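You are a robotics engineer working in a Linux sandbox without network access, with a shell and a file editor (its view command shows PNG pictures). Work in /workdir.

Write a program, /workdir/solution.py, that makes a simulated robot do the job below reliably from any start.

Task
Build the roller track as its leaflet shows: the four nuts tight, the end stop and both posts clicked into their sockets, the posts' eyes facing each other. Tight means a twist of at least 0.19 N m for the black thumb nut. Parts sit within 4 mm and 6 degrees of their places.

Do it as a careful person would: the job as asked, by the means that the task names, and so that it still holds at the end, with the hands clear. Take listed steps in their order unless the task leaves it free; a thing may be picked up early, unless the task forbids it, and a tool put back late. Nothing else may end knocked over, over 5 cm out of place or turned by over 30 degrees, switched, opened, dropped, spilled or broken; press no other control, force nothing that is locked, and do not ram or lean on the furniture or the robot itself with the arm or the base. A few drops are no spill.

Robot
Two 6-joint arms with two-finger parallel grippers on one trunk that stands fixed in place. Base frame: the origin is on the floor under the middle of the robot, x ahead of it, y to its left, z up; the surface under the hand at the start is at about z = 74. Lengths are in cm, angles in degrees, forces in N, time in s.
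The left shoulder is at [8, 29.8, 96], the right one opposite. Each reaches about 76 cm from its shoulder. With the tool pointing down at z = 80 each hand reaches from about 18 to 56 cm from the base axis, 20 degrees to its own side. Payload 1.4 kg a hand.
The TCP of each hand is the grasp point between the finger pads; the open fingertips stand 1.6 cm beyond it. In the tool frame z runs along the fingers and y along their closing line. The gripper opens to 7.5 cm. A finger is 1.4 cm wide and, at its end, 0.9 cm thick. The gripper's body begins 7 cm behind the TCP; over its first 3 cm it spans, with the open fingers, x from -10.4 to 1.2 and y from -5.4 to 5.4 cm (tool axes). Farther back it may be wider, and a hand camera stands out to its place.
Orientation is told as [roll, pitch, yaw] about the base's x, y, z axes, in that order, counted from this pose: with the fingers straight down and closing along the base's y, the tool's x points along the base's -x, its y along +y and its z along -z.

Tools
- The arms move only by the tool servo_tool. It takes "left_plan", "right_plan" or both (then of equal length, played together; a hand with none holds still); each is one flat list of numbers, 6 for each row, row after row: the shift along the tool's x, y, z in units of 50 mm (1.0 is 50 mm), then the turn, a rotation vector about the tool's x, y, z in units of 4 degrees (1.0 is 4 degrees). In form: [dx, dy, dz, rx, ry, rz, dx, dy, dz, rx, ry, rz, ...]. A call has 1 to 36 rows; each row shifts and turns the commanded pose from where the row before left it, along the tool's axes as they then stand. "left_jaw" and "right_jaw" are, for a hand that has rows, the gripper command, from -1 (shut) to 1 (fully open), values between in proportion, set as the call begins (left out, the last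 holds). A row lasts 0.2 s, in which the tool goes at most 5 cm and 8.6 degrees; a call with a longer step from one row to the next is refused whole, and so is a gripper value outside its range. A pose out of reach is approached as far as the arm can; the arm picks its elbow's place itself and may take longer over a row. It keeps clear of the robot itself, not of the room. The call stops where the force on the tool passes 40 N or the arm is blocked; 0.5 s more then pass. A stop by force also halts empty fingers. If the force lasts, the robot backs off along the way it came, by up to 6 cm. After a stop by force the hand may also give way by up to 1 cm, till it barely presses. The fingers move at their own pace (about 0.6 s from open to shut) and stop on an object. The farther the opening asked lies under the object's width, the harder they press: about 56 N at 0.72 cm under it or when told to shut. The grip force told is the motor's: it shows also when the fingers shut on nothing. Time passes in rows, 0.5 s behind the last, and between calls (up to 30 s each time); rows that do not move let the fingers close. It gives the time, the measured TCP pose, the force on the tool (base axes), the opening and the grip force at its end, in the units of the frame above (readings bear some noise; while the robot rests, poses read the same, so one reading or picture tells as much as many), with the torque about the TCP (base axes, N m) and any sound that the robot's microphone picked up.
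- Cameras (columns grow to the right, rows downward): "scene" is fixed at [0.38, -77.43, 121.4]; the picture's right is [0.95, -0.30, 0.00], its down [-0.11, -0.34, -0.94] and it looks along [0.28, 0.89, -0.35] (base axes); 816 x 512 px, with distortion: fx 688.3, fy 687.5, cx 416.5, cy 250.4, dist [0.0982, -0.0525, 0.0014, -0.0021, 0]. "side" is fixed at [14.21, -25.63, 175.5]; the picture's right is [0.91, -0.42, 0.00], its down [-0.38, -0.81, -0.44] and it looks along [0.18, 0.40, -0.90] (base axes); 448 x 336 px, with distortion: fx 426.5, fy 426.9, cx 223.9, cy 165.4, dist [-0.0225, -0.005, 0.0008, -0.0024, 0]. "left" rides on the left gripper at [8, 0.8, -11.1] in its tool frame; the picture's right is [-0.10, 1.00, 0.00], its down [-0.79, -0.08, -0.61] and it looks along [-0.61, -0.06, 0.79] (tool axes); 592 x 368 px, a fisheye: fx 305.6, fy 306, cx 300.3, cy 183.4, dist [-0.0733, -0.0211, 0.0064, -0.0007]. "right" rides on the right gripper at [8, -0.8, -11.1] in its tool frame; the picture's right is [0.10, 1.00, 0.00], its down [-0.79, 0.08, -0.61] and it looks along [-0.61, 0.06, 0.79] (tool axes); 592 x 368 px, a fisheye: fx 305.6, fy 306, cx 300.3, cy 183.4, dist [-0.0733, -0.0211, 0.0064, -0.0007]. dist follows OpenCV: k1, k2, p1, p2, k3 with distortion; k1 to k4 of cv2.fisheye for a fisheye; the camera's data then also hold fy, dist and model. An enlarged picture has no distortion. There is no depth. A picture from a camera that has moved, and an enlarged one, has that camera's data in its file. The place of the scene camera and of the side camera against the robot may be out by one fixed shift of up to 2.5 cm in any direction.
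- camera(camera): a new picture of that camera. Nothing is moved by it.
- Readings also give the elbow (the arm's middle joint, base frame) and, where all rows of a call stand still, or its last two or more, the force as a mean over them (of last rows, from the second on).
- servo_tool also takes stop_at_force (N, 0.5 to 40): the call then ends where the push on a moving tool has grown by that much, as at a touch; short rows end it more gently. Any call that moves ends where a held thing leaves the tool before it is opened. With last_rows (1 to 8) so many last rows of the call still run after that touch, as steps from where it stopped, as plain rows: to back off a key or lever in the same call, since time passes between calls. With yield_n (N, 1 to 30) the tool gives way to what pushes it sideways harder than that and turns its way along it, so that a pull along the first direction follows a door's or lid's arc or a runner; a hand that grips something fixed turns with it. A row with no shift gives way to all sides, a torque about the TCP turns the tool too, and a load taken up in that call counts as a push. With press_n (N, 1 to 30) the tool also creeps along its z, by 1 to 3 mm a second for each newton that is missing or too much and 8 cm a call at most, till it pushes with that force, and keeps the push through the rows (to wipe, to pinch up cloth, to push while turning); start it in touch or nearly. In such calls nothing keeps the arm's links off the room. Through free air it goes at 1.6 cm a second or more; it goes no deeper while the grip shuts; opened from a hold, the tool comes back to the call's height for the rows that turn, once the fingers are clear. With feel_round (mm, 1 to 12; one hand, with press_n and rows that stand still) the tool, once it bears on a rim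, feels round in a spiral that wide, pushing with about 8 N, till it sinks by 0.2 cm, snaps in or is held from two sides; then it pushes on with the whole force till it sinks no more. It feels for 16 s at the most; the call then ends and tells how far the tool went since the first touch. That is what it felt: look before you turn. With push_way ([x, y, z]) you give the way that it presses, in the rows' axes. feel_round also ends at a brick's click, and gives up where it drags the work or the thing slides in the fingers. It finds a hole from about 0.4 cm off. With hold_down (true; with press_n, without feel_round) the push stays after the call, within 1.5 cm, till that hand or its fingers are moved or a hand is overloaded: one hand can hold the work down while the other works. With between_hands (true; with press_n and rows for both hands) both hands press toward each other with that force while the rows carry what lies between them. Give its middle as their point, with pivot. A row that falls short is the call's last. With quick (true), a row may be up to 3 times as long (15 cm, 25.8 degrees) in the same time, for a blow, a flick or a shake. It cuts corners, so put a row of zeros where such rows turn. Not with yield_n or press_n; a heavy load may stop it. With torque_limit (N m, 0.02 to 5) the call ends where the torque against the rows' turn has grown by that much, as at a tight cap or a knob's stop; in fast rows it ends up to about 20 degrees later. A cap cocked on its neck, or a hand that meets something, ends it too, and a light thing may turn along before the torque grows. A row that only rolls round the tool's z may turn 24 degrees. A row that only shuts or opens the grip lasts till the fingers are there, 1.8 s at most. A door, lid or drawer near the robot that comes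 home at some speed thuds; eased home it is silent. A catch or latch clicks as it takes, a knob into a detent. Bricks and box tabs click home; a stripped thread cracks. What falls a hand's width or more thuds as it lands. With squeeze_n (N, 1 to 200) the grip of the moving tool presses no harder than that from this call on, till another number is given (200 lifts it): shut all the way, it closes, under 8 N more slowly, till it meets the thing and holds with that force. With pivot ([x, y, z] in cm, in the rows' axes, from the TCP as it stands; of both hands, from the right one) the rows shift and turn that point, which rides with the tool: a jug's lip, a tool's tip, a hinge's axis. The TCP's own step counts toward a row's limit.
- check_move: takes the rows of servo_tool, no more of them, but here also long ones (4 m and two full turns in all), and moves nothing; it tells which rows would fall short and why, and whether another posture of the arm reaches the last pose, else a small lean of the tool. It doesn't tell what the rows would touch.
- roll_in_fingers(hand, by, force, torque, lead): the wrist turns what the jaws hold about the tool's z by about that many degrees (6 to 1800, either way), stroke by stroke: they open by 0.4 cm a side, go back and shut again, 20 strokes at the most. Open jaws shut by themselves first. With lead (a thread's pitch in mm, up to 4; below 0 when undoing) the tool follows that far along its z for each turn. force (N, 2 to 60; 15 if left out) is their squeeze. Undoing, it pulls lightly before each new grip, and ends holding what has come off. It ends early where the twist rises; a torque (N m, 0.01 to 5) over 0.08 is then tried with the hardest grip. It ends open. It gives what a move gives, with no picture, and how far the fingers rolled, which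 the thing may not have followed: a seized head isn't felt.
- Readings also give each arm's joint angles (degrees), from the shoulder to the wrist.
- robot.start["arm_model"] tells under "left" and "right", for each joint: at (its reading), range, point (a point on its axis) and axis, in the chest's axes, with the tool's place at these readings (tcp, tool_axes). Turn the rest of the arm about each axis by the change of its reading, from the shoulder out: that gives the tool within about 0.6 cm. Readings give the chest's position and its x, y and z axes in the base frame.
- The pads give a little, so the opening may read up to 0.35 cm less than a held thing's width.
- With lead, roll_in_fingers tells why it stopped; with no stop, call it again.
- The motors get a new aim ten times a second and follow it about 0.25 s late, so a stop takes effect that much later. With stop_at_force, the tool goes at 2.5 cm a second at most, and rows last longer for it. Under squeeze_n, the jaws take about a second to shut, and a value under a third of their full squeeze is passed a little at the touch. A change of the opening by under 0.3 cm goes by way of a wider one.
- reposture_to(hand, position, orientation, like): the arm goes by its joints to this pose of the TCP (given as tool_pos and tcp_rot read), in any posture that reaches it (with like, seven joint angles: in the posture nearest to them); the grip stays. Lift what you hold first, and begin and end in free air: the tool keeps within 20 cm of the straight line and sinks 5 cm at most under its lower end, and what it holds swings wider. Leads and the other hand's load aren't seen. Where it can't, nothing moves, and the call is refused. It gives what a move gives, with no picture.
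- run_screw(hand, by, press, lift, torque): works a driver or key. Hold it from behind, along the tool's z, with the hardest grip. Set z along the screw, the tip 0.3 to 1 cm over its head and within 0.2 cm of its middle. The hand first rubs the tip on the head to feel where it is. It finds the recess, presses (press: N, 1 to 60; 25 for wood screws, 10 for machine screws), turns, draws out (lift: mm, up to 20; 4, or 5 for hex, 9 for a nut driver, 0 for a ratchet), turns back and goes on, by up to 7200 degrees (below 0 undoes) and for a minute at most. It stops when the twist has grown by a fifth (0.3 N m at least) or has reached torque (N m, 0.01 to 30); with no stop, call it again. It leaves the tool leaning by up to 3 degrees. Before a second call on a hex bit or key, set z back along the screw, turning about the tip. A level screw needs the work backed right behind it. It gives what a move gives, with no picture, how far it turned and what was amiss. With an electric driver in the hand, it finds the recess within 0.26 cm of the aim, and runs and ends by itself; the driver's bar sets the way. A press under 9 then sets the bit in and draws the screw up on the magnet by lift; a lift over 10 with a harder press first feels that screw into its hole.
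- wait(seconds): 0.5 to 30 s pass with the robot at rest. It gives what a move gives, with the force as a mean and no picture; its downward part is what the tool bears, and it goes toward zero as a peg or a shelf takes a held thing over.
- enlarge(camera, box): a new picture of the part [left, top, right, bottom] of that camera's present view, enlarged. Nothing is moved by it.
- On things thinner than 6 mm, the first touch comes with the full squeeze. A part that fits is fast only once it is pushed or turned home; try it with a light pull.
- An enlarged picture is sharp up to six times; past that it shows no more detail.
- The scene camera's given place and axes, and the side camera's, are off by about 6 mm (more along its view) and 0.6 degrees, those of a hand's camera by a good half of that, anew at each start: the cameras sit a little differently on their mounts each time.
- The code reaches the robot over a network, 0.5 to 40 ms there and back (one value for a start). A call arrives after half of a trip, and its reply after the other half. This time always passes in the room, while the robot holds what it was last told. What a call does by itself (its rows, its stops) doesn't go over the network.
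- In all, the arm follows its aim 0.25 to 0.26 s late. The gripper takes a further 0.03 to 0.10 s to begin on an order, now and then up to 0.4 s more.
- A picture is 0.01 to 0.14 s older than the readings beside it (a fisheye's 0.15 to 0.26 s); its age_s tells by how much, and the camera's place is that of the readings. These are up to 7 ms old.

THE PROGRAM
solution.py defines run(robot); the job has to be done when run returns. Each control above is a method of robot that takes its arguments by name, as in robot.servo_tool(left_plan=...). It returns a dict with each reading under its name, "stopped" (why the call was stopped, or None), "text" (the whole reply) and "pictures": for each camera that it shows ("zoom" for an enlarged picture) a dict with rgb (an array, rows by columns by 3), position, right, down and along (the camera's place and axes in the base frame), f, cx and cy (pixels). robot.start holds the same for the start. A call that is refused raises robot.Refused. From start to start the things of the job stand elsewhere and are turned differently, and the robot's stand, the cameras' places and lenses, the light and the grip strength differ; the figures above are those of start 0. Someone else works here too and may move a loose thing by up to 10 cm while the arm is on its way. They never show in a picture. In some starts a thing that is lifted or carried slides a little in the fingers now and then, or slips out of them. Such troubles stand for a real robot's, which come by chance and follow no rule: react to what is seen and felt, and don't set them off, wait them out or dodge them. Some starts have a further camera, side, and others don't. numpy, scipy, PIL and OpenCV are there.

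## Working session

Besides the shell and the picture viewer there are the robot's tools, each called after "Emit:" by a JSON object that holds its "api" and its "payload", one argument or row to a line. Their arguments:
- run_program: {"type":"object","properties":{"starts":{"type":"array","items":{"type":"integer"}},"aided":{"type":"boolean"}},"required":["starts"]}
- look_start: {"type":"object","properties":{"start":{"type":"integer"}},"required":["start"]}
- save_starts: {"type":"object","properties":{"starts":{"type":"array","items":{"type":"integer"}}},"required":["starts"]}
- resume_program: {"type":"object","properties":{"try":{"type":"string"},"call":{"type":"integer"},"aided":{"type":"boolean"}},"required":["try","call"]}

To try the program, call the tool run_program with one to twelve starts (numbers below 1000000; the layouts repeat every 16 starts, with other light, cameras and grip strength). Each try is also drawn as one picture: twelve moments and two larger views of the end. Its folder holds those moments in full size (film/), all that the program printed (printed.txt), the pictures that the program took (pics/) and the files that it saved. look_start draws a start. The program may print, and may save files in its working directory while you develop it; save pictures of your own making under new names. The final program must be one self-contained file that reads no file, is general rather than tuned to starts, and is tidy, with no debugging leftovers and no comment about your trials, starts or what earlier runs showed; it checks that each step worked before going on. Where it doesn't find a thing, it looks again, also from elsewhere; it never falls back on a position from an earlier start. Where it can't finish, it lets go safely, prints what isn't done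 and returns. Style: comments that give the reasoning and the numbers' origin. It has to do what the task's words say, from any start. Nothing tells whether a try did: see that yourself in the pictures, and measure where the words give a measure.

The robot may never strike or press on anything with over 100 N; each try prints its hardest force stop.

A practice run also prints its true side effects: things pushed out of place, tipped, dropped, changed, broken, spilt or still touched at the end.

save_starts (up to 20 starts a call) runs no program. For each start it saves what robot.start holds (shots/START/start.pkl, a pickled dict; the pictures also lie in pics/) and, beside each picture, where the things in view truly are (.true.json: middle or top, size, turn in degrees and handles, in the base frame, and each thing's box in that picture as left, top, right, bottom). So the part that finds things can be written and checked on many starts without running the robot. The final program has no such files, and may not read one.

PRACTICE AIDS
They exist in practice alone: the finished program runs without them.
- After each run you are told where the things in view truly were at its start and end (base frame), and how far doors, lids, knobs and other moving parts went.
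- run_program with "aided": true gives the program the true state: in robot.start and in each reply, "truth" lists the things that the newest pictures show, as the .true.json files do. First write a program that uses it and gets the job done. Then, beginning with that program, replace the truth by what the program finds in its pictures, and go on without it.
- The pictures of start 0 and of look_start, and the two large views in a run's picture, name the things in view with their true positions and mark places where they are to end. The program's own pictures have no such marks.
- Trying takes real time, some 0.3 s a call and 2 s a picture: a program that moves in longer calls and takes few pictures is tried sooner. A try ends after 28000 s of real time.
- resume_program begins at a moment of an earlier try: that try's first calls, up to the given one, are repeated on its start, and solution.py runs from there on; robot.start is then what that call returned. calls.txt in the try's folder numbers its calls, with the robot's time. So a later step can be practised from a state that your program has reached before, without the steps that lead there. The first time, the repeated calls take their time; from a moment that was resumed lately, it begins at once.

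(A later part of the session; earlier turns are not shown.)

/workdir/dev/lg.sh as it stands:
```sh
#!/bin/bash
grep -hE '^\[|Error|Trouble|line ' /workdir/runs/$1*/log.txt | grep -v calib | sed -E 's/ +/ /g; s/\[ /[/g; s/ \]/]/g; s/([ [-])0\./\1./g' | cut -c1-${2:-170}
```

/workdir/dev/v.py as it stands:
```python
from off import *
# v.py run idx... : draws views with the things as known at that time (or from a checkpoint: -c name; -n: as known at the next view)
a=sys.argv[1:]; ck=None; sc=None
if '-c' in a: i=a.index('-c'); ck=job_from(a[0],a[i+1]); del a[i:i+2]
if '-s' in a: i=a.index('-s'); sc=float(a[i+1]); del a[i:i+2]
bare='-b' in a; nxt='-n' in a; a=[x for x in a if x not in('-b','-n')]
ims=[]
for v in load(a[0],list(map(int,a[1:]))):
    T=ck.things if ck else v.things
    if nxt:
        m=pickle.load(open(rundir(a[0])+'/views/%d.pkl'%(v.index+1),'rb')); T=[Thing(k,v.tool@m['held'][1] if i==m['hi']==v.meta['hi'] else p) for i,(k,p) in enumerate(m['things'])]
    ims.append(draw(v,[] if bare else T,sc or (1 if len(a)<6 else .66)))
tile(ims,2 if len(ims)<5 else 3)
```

```bash
cd /workdir; for s in 38 41; do echo == $s; dev/lg.sh 021_start$s 150 | grep -v "miss\|line " | tail -5; done; echo; grep -h "vs truth" runs/021*/log.txt | sed -E 's/ (bed|pla|rol|nut|rai) 0\.[0-7]//g' | cut -c1-150; echo == 42; dev/lg.sh 021_start42 150 | sed -n '/PLAN plate/,/plate0/p' | grep -v "miss\|  *off\|line " | head -24
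```

```text
== 38
[212.5 v30] sender [(0.12, array([41., -14.])), (0.08, array([39., -15.])), (0.07, array([39., -13.]))]
[230.3 v32] sender [(0.12, array([41., -14.])), (0.09, array([39., -15.])), (0.07, array([39., -13.]))]
[230.3 v32] Traceback (most recent call last):
 raise Trouble("not found: " + kind)
<run_path>.Trouble: not found: sender
== 41
[210.9 v30] sender [(0.06, array([45., -24.]))]
[227.4 v32] sender [(0.06, array([45., -24.]))]
[227.4 v32] Traceback (most recent call last):
 raise Trouble("not found: " + kind)
<run_path>.Trouble: not found: sender

[124.9 v18] vs truth  rac 21.9 sen 0.6 (1) ref 0.3 (-180)
[119.5 v17] vs truth  rac 17.9 sen 0.3 (0) ref 0.3 (-180)
[116.6 v17] vs truth  rac 15.6 sen 0.3 (0) ref 0.2 (-180)
[114.3 v17] vs truth  rac 18.5 sen 0.3 (-0) ref 0.3 (180)
[113.9 v17] vs truth  rac 17.5 sen 0.3 (-2) ref 0.3 (-180)
[115.2 v17] vs truth  rac 18.8 sen 0.4 (-1) ref 0.4 (-179)
[114.2 v17] vs truth  rac 15.6 sen 0.4 (-0) ref 0.6 (179)
[111.3 v17] vs truth  rac 15.2 sen 0.1 (-0) ref 0.3 (-179)
[117.1 v17] vs truth  rac 22.5 sen 0.1 (-1) ref 0.4 (-180)
[116.5 v17] vs truth  rac 18.1 sen 0.4 (1) ref 0.7 (180)
== 42
[117.1 v17] PLAN plate left .00 [53.17 30.19 77.1] [. . 3.9] tilt 0 0 0 
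[123.6 v18] locate rack [-.15 -.04 .12 -.12 -.25 -.21] .79 795
[123.6 v18] locate plate [.01 -. -. . -. -.01] .76 279
[126.4 v19] locate rack [.16 .05 -.09 .07 . .25] .76 725
[126.4 v19] locate plate [. . -. . -. .05] .71 278
[130.7 v19] down [.06 -.01 .01 .06 .04 .02] [-2.5 .2 -.2]
[132.6 v19] shut .55 50.60 [.02 -.09 -.05 .09 .03 .01]
[134.2 v20] grip [-.01 .06 -.01 .1 -.05 -.01] .75 or [-.21 .04 .22 -.03 -2.7 -.14] .78 289
[141.6 v21] locate bed [.14 .13 -.05 -.18 -.05 .16] .79 733
[141.6 v21] grip [.01 .06 .01 -.03 -.02 -.] .64 or [-.37 .05 .24 -.17 -2.16 -.14] .74 281
[145.5 v22] locate bed [.09 .03 .02 .01 -. -.15] .77 789
[145.5 v22] grip [.01 .07 .01 -.17 -.02 -.15] .76 or [.31 .04 .47 -.25 2.52 .01] .78 275
[147.4 v23] locate bed [.03 -.02 .01 -.01 -.03 -.11] .76 828
[147.4 v23] grip [.02 .04 .01 -.22 -.03 -.11] .73 or [.23 .06 -.25 -.11 1.77 -.05] .75 273
[147.4 v23] peck 0 0 [-.04 -.1 4.11 -.04 .04 3.99] [-2.7 1.1 -1.] 
[150.4 v23] lowered [-.39 -.38 1.39 -.4 -.35 .79] [-1.7 -8.4 35.8] 
[153.4 v24] locate bed [.06 . .03 -.04 -.01 .03] .63 1080
[153.4 v24] placed plate [.05 -.02 .22 .78 -.35 .35] .50 324 .29
[153.4 v24] CHECK plate0 cpu 56
[153.4 v24] PLAN plate left .25 [58.12 28.66 77.13] [. . 3.9] tilt 0 5 0 
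[157.2 v25] locate rack [-.29 -.18 .02 .08 .14 -.09] .81 651
[157.2 v25] locate plate [-. -. -. -. . -.03] .79 274
[159.8 v26] locate rack [.04 -.06 .02 -.07 .04 .] .80 645
[159.8 v26] locate plate [-. . -. -. . -.] .80 289
```

```bash
cd /workdir; dev/lg.sh 021_start42 150 | grep -E "peck|lowered|placed" | sed -n '4,7p'; dev/lg.sh 021_start43 150 | grep -E "peck|lowered|placed|PLAN" | head -9; dev/lg.sh 021_start36 150 | grep -E "peck|lowered|placed|PLAN" | head -7; cd dev; timeout 200 python3 v.py 021_start42 20 21 22 23 24 29 -n -s 0.62
```

```text
[186.4 v30] peck 0 0 [.19 .09 3.92 .19 .02 4.13] [-2.5 .6 -1.4] 
[189.7 v30] lowered [.04 .09 1.76 .05 -.02 1.93] [-.6 -2.1 5.5] 
[193.0 v31] placed plate [-.03 .1 .38 .47 -.63 .33] .54 245 .51
[197.0 v32] placed plate [-.04 -.16 .05 -2.22 .32 -.06] .31 307 .19
[116.5 v17] PLAN plate left .37 [53.17 11.51 77.1] [. . 3.9] tilt 0 0 0 
[145.6 v23] peck 0 0 [.03 .04 4.07 .03 -.02 3.94] [. 1. -.9] 
[148.5 v23] lowered [.09 .12 -.13 .09 .1 -.13] [-.5 1.4 5.7] 
[152.8 v24] placed plate [.02 -. -.03 .13 -.17 -.02] .82 227 .06
[152.8 v24] PLAN plate left 2.07 [58.52 11.38 77.16] [-1.8 . 3.9] tilt 18 10 0 
[181.3 v30] peck 0 0 [. .03 4.02 . .14 4.24] [-1.4 .7 -1.3] 
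[184.8 v30] lowered [.35 .07 2.1 .35 -.01 2.08] [.7 -1.3 6.] 
[189.1 v31] placed plate [.01 . .46 .28 .96 .33] .51 339 .64
[192.9 v32] placed plate [-.06 .02 -.13 .17 -.66 1.03] .26 250 .32
[113.9 v17] PLAN plate left 1.00 [59.29 29.6 77.1] [. . 3.9] tilt 0 -10 0 
[150.9 v23] peck 0 0 [.04 -.06 5.29 .04 -.08 5.13] [-2.8 -1.9 21.5] 
[165.3 v25] peck 0 0 [-.44 .1 5.71 -.46 -.01 4.87] [-1. -4.4 33.4] 
[180.1 v27] peck 1 0 [-.7 -.1 6.26 -.73 -.35 5.01] [.4 -4.6 16.8] 
[196.1 v29] peck -1 0 [-.54 -.02 5.36 -.54 -.01 5.26] [-2.5 1.2 33.5] 
[210.2 v31] peck 0 1 [.12 .08 5.63 .12 -.06 5.47] [1.8 -8.6 15.4] 
[223.2 v33] peck 0 -1 [-.27 .04 4.72 -.26 -.14 4.75] [-.2 -4.1 33.5] 
```

View /workdir/tmp/m.png

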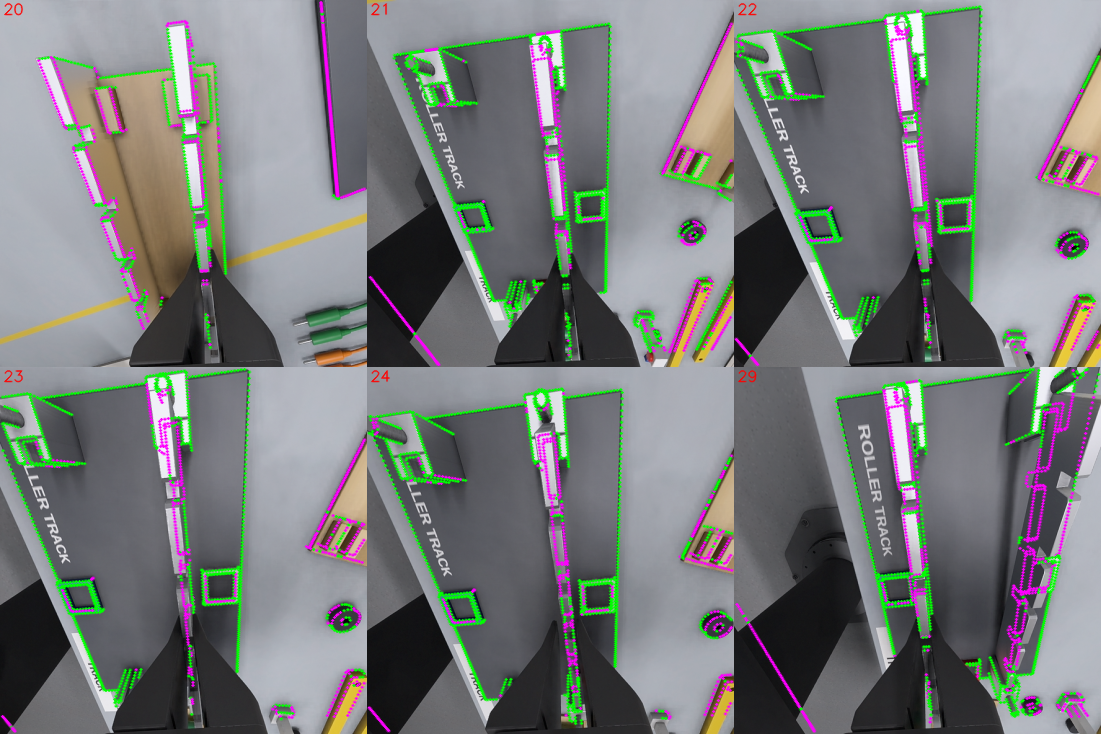

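```bash
cd /workdir; cat > dev/g1.py <<'P'
import re,glob,sys,numpy as np
np.set_printoptions(suppress=True,precision=2)
for f in sorted(glob.glob('/workdir/runs/%s*/log.txt'%sys.argv[1])):
    out=[];kind=None
    for l in open(f):
        m=re.search(r'PLAN (\w+)',l)
        if m: kind=m[1]; n=0; peck=False
        if 'peck' in l: peck=True
        m=re.match(r'\[[\d.]+ v(\d+)\] grip \[(.*)\] ([\d.]+) or \[(.*)\] ([\d.]+) (\d+)',l)
        if m:
            a,b=float(m[3]),float(m[5]); x=np.array(m[4].split(),float); n+=1
            if b>1.15*a and n<=3 and not peck: out.append('%s v%s#%d %.2f>%.2f(%.1f %.1f %.0f)'%(kind[:3],m[1],n,a,b,x[0],x[2],x[4]))
    print(f.split('start')[1][:2],'; '.join(out).replace('0.','.')[:560])
P
python3 dev/g1.py 021
```

```text
32 pla v22#2 .61>.78(.2 .0 -1); pla v28#1 .62>.77(.1 .1 -1); pla v29#2 .70>.81(-.2 -.0 0); rol v63#1 .23>.42(-.2 -.1 -1); rai v75#2 .70>.87(.3 .0 -4); nut v88#1 .36>.82(.2 .3 2); nut v108#3 .59>.71(-.3 .1 -0); sto v127#3 .45>.56(.4 .1 4); sto v149#3 .60>.79(-.1 -.0 3); ref v168#2 .45>.73(-.2 -.1 -1); sen v176#3 .62>.74(-.4 .4 1)
33 pla v22#3 .65>.78(.4 -.3 2); pla v28#2 .66>.78(.5 -.3 2); rol v36#3 .43>.50(.1 .1 -1); rai v86#1 .52>.90(.0 .5 -2); nut v108#2 .24>.72(-.2 -.1 0)
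34 pla v21#2 .66>.76(.1 -.0 -1); pla v29#3 .66>.80(.2 -.1 -1); rol v55#1 .37>.43(.1 .1 -1); rol v62#1 .28>.41(.1 .1 -1); rai v91#1 .75>.89(.3 .0 -1); sto v147#2 .63>.75(-.1 .2 -1); sen v366#3 .60>.71(.2 .1 -0)
35 rol v43#3 .46>.53(.0 .1 -1); rol v49#2 .48>.56(.0 .1 -1); rol v50#3 .46>.55(.1 .1 -1); rol v55#1 .42>.49(.1 .1 -1); rai v69#1 .72>.90(-.1 .2 -0); rai v80#1 .73>.90(-.1 .2 -2); nut v88#2 .66>.83(-.3 .1 1); nut v120#2 .28>.83(-.1 -.3 1); nut v150#1 .71>.85(.1 .4 -5); sto v211#2 .61>.75(-.2 .2 -1); sto v212#3 .32>.51(.5 -.1 4); ref v254#2 .43>.78(-.2 -.1 -0)
36 pla v43#3 .65>.76(.1 -.1 -2); pla v62#1 .59>.69(.2 -.1 -0); nut v263#3 .40>.78(.1 .2 0); sen v331#1 .50>.78(-.2 -.2 -1)
37 sto v108#1 .60>.81(-.2 -.1 -0)
38 
39 rol v38#1 .36>.45(.1 -.1 -1); rol v52#1 .30>.43(-.2 -.0 -2); rol v67#2 .42>.49(-.2 .1 -2); rai v104#1 .54>.78(-.1 .4 -0); nut v129#1 .62>.73(-.3 .5 -1); nut v140#2 .47>.61(-.2 .0 0)
40 pla v21#2 .52>.79(-.2 .6 -1); pla v28#2 .63>.81(-.2 .3 -0); rai v43#1 .18>.55(-.3 1.5 -4)
41 
42 pla v21#2 .64>.74(-.4 .2 -2); rai v40#3 .58>.92(-.2 -.1 6)
43 pla v21#2 .58>.76(.1 .3 -1); pla v28#2 .52>.72(.4 .1 -4); rai v61#1 .60>.83(.1 .5 -1); rai v62#2 .47>.86(.8 -.0 -6)
```

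```bash
cd /workdir; wc -l src/* dev/*.py; cat build.sh; cat src/10_geometry* src/20_models*
```

```text
   170 src/10_geometry.py
   138 src/20_models.py
   246 src/30_vision.py
   146 src/35_search.py
   250 src/40_arm.py
   215 src/50_survey.py
   251 src/60_plan.py
   233 src/70_hands.py
    72 src/80_job.py
    52 dev/ba.py
    84 dev/base.py
    16 dev/d1.py
    10 dev/d10.py
    17 dev/d11.py
     8 dev/d12.py
     6 dev/d13.py
    21 dev/d14.py
    18 dev/d15.py
     7 dev/d16.py
    16 dev/d17.py
     4 dev/d18.py
     9 dev/d19.py
    17 dev/d2.py
     6 dev/d20.py
    22 dev/d21.py
    14 dev/d22.py
    12 dev/d23.py
     9 dev/d24.py
    33 dev/d25.py
    16 dev/d26.py
    33 dev/d27.py
    16 dev/d28.py
    14 dev/d29.py
    15 dev/d3.py
    26 dev/d30.py
    21 dev/d31.py
     7 dev/d32.py
    18 dev/d4.py
    24 dev/d5.py
     4 dev/d6.py
    13 dev/d7.py
    21 dev/d8.py
    15 dev/d9.py
     9 dev/e10.py
    22 dev/e11.py
     4 dev/e2.py
    17 dev/e3.py
    15 dev/e4.py
    25 dev/e5.py
    18 dev/e6.py
     7 dev/e7.py
    30 dev/e8.py
    33 dev/e9.py
    22 dev/e_survey.py
    28 dev/f1.py
    25 dev/f2.py
    56 dev/f3.py
    13 dev/g1.py
    48 dev/hooks.py
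    13 dev/kin0.py
    45 dev/models0.py
    36 dev/off.py
    39 dev/p1.py
    17 dev/p2.py
    12 dev/plot.py
     8 dev/show.py
    14 dev/t1.py
    11 dev/t2.py
    24 dev/t3.py
    23 dev/t4.py
    48 dev/t5.py
    38 dev/t6.py
     5 dev/tri.py
    13 dev/v.py
   119 dev/vis.py
  3182 total
#!/bin/bash
# build.sh [extra dev file...] : development build; build.sh final : the tidy program
cd /workdir
if [ "$1" = final ]; then cat src/*.py > solution.py; else
 (echo "import os; os.environ['OMP_NUM_THREADS']=os.environ['OPENBLAS_NUM_THREADS']='1'"; cat src/*.py dev/hooks.py "$@") > solution.py; fi
python3 -m py_compile solution.py
"""Builds the roller track: side plates, rollers, rails, nuts, end stop and posts, in the leaflet's order.

The arms read some degrees off, and the fits are a millimetre wide. So the hand cameras do the measuring: wire models
of the parts are fitted to the edges in their pictures. That first calibrates each arm, then finds each part just
before it is gripped, and last shows the held part and its seat in one picture, whatever the arm's error is.

Lengths are in cm, angles in degrees, poses are 4 x 4 matrices in the base frame unless they are named otherwise.
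"""
import functools
import itertools

import cv2
import numpy as np
from scipy.optimize import least_squares
from scipy.spatial import ConvexHull
from scipy.spatial.transform import Rotation

TABLE = 74.0  # the surface's height, from the task


class Trouble(Exception):
    """A step did not work out; the text says what was seen or felt."""


class Astray(Trouble):
    """A part is not where it was thought to be."""


# ---------------------------------------------------------------------------------------------------------- geometry

def shift(x=0.0, y=0.0, z=0.0):
    M = np.eye(4)
    M[:3, 3] = x, y, z
    return M


def turn(axis, degrees):
    M = np.eye(4)
    i, j = (axis + 1) % 3, (axis + 2) % 3
    M[i, i] = M[j, j] = np.cos(np.radians(degrees))
    M[j, i] = np.sin(np.radians(degrees))
    M[i, j] = -M[j, i]
    return M


def Rx(degrees):
    return turn(0, degrees)


def Ry(degrees):
    return turn(1, degrees)


def Rz(degrees):
    return turn(2, degrees)


def step(x):
    """The pose that shifts by x[:3] and turns by the rotation vector x[3:]."""
    M = shift(*x[:3])
    M[:3, :3] = cv2.Rodrigues(np.radians(np.asarray(x[3:], float)))[0]
    return M


def twist(M):
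    """The inverse of step."""
    return np.r_[M[:3, 3], Rotation.from_matrix(M[:3, :3]).as_rotvec(degrees=True)]


def inv(M):
    N = np.eye(4)
    N[:3, :3], N[:3, 3] = M[:3, :3].T, -M[:3, 3] @ M[:3, :3]
    return N


def apply(M, P):
    return np.asarray(P, float) @ M[:3, :3].T + M[:3, 3]


def norm(v):
    return np.linalg.norm(v, axis=-1)


def unit(v):
    return v / (norm(v)[..., None] + 1e-12)


def heading(M):
    return np.degrees(np.arctan2(M[1, 0], M[0, 0]))


def tilt(M):
    return np.degrees(np.arccos(min(abs(M[2, 2]), 1.0)))


def level(M):
    """The upright frame at the place of M."""
    return shift(*M[:3, 3]) @ Rz(heading(M))


def first(items):
    return items[0]


def ramp(x, zero, one):
    return np.clip((x - zero) / (one - zero), 0, 1)


def box(x, y, z):
    return np.array(list(itertools.product(x, y, z)), float)


def drum(levels, sides=24):
    """Corners of a round body about z from (radius, height) pairs; its mean radius is the one given."""
    a = np.arange(sides) * 2 * np.pi / sides
    ring = np.c_[np.cos(a), np.sin(a)] * 2 / (1 + np.cos(np.pi / sides))
    return np.vstack([np.c_[r * ring, np.full(sides, z)] for r, z in levels])


class Solid:
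    """A union of convex pieces, with the edges that a picture can show of it.

    Each edge is (start, end, normal of one face, normal of the other). holes are rims in an upper face. With
    grounded, edges on z = 0 are left out, because the contact shadow smears them.
    """

    def __init__(self, pieces, holes=(), grounded=False):
        planes, edges = [], []
        for V in pieces:
            hull = ConvexHull(V)
            faces = hull.equations
            planes.append(faces[np.unique(np.round(faces, 4), axis=0, return_index=True)[1]])
            edges += [[*V[np.delete(corners, k)], faces[i, :3], faces[j, :3]]
                      for i, corners in enumerate(hull.simplices) for k, j in enumerate(hull.neighbors[i])
                      if j > i and faces[i, :3] @ faces[j, :3] < 0.9999]
        self.planes, self.first = np.vstack(planes), np.cumsum([0] + [len(p) for p in planes[:-1]])
        self.corners = np.vstack(pieces)
        self.bounds = box(*zip(self.corners.min(0), self.corners.max(0)))
        self.middle = self.bounds.mean(0)
        self.radius = norm(self.corners - self.middle).max()
        points = np.vstack([np.linspace(a, b, 2 + int(norm(b - a) / 0.5)) for a, b, _, _ in edges])
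        self.points = points[np.unique(np.round(points / 0.3), axis=0, return_index=True)[1]]
        kept = []
        for a, b, m, n in edges:
            if grounded and max(a[2], b[2]) < 1e-3:
                continue
            # Where another piece covers either face, the edge is only a seam.
            P = a + np.linspace(0.0125, 0.9875, 40)[:, None] * (b - a)
            bare = np.minimum(self.gap(P + 0.01 * (m - unit(n - m * (m @ n)))),
                              self.gap(P + 0.01 * (n - unit(m - n * (m @ n))))) >= 0
            kept += [[a + (b - a) * i / 40, a + (b - a) * j / 40, m, n]
                     for i, j in np.flatnonzero(np.diff(np.r_[0, bare, 0])).reshape(-1, 2)]
        sharp = [m @ n < 0.85 for _, _, m, n in kept]  # blunter edges are facets of a round face
        kept += [[a, b, (0, 0, 1), (0, 0, 1)] for rim in holes for a, b in zip(rim, np.roll(rim, 1, 0))]
        self.edges = np.array(kept, float)
        self.sharp = np.array(sharp + [True] * (len(kept) - len(sharp)))

    def gap(self, P):
        """How far the points are outside; a little too small off the corners, negative inside."""
        return np.maximum.reduceat(P @ self.planes[:, :3].T + self.planes[:, 3], self.first, axis=1).min(1)

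    def hides(self, P, eye, margin=0.0):
        """Which of the lines from the points to the eye pass through the solid."""
        a = (P @ self.planes[:, :3].T + self.planes[:, 3] - margin).astype(np.float32)
        b = (self.planes[:, :3] @ eye + self.planes[:, 3] - margin).astype(np.float32)
        t = a / (a - b + 1e-9)
        enter, leave = np.where(a > 0, np.where(b > 0, 2, t), 0), np.where((a <= 0) & (b > 0), t, 1)
        return (np.maximum.reduceat(enter, self.first, axis=1) < np.minimum.reduceat(leave, self.first, axis=1)).any(1)


# ------------------------------------------------------------------------------------------------------------ models
# All sizes were measured by fitting these shapes to close pictures of the kit. The bed's frame has x along the track
# toward the red socket, y toward the white socket and z up from the table.

PITCH, GAUGE, STUD_X, SOCKET_Y = 3.6, 3.6, 10.8, 6.2
BED_TOP, SOCKET_TOP, PILLAR_TOP, RAIL_TOP, STUD_TOP = 1.0, 1.78, 5.6, 6.8, 7.8
SIGNS = (1, -1)


def pair(x):
    return -x, x


def bed_solid():
    floor = BED_TOP - 0.05  # the board's rounded edge shows this much lower than its top
    pieces = [box(pair(12.5), pair(8), (0, floor))]
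    pillar = [np.vstack([box((10.03, 11.6), pair(0.89), (floor, 5.42)), box((10.17, 11.6), pair(0.89), [PILLAR_TOP])]),
              drum([(0.29, PILLAR_TOP), (0.29, STUD_TOP - 0.08), (0.21, STUD_TOP)], 16) + (STUD_X, 0, 0)]
    pillar += [np.vstack([box((9.2, 10.03), (s * 0.34, s * 0.89), (floor, 5.42)),
                          box((9.2, 10.17), (s * 0.51, s * 0.89), [PILLAR_TOP])]) for s in SIGNS]
    pieces += [P * (sx, 1, 1) + (0, sy * GAUGE, 0) for sx in SIGNS for sy in SIGNS for P in pillar]
    wall = np.vstack([box([r], pair(r), [z]) for r, z in
                      ((1.5, floor), (1.5, SOCKET_TOP), (1.23, SOCKET_TOP), (1.13, 1.63), (1.13, floor))])
    pieces += [apply(shift(*at) @ Rz(a), wall) for at in ((0, SOCKET_Y), (0, -SOCKET_Y), (STUD_X, 0))
               for a in (0, 90, 180, 270)]
    return Solid(pieces, grounded=True)


def teeth(length, notch):
    """The x ranges between five notches of that half width."""
    cuts = [-length] + [i * PITCH + s * notch for i in range(-2, 3) for s in (-1, 1)] + [length]
    return list(zip(cuts[::2], cuts[1::2]))


def plate_pieces():
    return [box(pair(9.9), pair(0.3), (0, 3.14))] + [
        np.vstack([box(a, pair(0.3), (3.14, 4.44)), box(b, pair(0.3), [4.6])])
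        for a, b in zip(teeth(9.9, 0.34), teeth(9.9, 0.49))]


def rack_pieces():
    return [box(pair(9.5), pair(4.2), (0, 0.75))] + [
        box((7 * sx, 9 * sx), (2.6 * sy + 0.45 * s, 2.6 * sy + 1.2 * s), (0.75, 2.18))
        for sx, sy, s in itertools.product(SIGNS, repeat=3)]


def tray_pieces():
    return [box(pair(9.4), pair(4.4), (0, 0.45))] + [
        box(x, (3.3 * s, 3.9 * s), (0.45, 2.5)) for x in teeth(9.0, 0.35) for s in SIGNS]


def roller_pieces():
    return [apply(Rx(90), P) for P in [drum([(0.88, -3.1), (1, -2.98), (1, 2.98), (0.88, 3.1)])] +
            [drum([(0.29, 3.1 * s), (0.29, 4.14 * s), (0.24, 4.19 * s)], 16) for s in SIGNS]]


def post_solid():
    """The eye looks along y."""
    return Solid([box(pair(1.1), pair(1.1), (0, 1.17)), box(pair(0.575), pair(0.575), (1.17, 6.25)),
                  box(pair(0.97), pair(0.76), (6.25, 8.36)),
                  apply(shift(z=7.32) @ Rx(-90), drum([(0.67, 0.76), (0.67, 1.16)]))])


def on_leaflet(up, along, out=(0,)):
    """Points on the leaning leaflet. Its frame lies under the last panel, the one with the track from above."""
    return apply(shift(-2.4, 0, 0.6) @ Ry(-60), box(up, along, out))


def leaflet_solid():
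    rims = [on_leaflet(up, along)[[0, 1, 3, 2]] for up, along in
            (((0.8, 27), (-6.4, 33.8)), ((0.8, 27), (7.0, 20.4)), ((9.5, 18.3), (-6.4, 33.8)), ((1.2, 8.1), pair(5.3)))]
    return Solid([on_leaflet((0, 31), (-7.3, 34.7), (-0.3, 0))], rims)


IN_RACK = [shift(0, 2.6 * s, 0.8) for s in SIGNS]
IN_TRAY = [shift(PITCH * i, 0, 2.0) for i in range(-2, 3)]
SOLIDS = {
    "bed": bed_solid(), "plate": Solid(plate_pieces()), "roller": Solid(roller_pieces()),
    "rack": Solid(rack_pieces(), grounded=True), "tray": Solid(tray_pieces(), grounded=True),
    "full rack": Solid(rack_pieces() + [apply(M, P) for M in IN_RACK for P in plate_pieces()], grounded=True),
    "full tray": Solid(tray_pieces() + [apply(M, roller_pieces()[0]) for M in IN_TRAY], grounded=True),
    "rail": Solid([box(pair(11.82), pair(0.8), (0, 1.16))],
                  [drum([(0.34, 1.16)], 16) + (s * STUD_X, 0, 0) for s in SIGNS]),
    "nut": Solid([drum([(1.2, 0.4), (1.2, 1.4)]), drum([(0.6, 0), (0.6, 0.4)], 8)], [drum([(0.4, 1.4)], 16)], True),
    "stop": Solid([box(pair(1.1), pair(1.1), (0, 1.17)), box(pair(0.48), pair(2.2), (1.35, 6.85))]),
    "reflector": post_solid(), "sender": post_solid(), "leaflet": leaflet_solid(),
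    "stand": Solid([box((4, 16.4), pair(42), (78, 87.5))]),  # the front of the slab that bears the arms, in the base frame
}

# The gripper in the tool frame. A finger is a wedge that flares away from the camera; its inner face is at y = 0.
TIP = 1.6
FINGER_OUTLINE = np.array([  # as the hand camera sees it: outer edge, tip, and the far edge of the inner face
    [0.53, 2.4, -5.18], [0.51, 0.77, -1.26], [0.5, 0.36, 1.08], [0.53, 0.25, 1.47], [0.48, 0.04, 1.43],
    [-0.46, -0.01, 1.47], [-1.77, 0.0, 0.16], [-2.98, 0.08, -1.19], [-4.75, 0.2, -3.17]])


def finger_solids(levels):
    """Both fingers from cross sections (z, x near the camera, far x, thickness)."""
    cuts = [box((near, far), (0, thick), [z]) for z, near, far, thick in levels]
    return [Solid([np.vstack(two) * (1, s, 1) for two in zip(cuts, cuts[1:])]) for s in SIGNS]


SEEN_FINGERS = finger_solids([(1.47, 0.53, -0.5, 0.28), (-1.26, 0.53, -3.1, 0.78), (-7, 0.6, -8.5, 3.2)])
SOLID_FINGERS = finger_solids([(TIP, 0.7, -0.7, 0.9), (-1.2, 0.7, -3.1, 0.9), (-4, 0.8, -5.6, 2), (-7, 1.2, -10.4, 2.6)])
PALM = Solid([box((-10.4, 1.6), pair(6), (-10, -7)), box((-10, 0), pair(4), (-20, -10))])
CAMERA = Solid([apply(shift(8, 0, -11.1) @ Ry(-37.6), box(pair(2), pair(2.8), (-3.5, 0.2)))])


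def gripper(tool, width, fingers):
    return [(f, tool @ shift(y=s * width / 2)) for f, s in zip(fingers, SIGNS)] + [(PALM, tool)]


class Thing:
    """A thing on the table, or in a holder (bed, rack, tray or arm) with which it moves; local is its pose in that."""

    def __init__(self, kind, local, holder=None):
        self.kind, self.local, self.holder = kind, local, holder

    def put(self, pose, holder):
        self.local, self.holder = inv(holder.pose) @ pose if holder else pose, holder

    @property
    def pose(self):
        return self.holder.pose @ self.local if self.holder else self.local

    @property
    def solid(self):
        return SOLIDS[self.kind]

    @property
    def middle(self):
        return apply(self.pose, self.solid.middle)

    @property
    def bounds(self):
        return apply(self.pose, self.solid.bounds)
```

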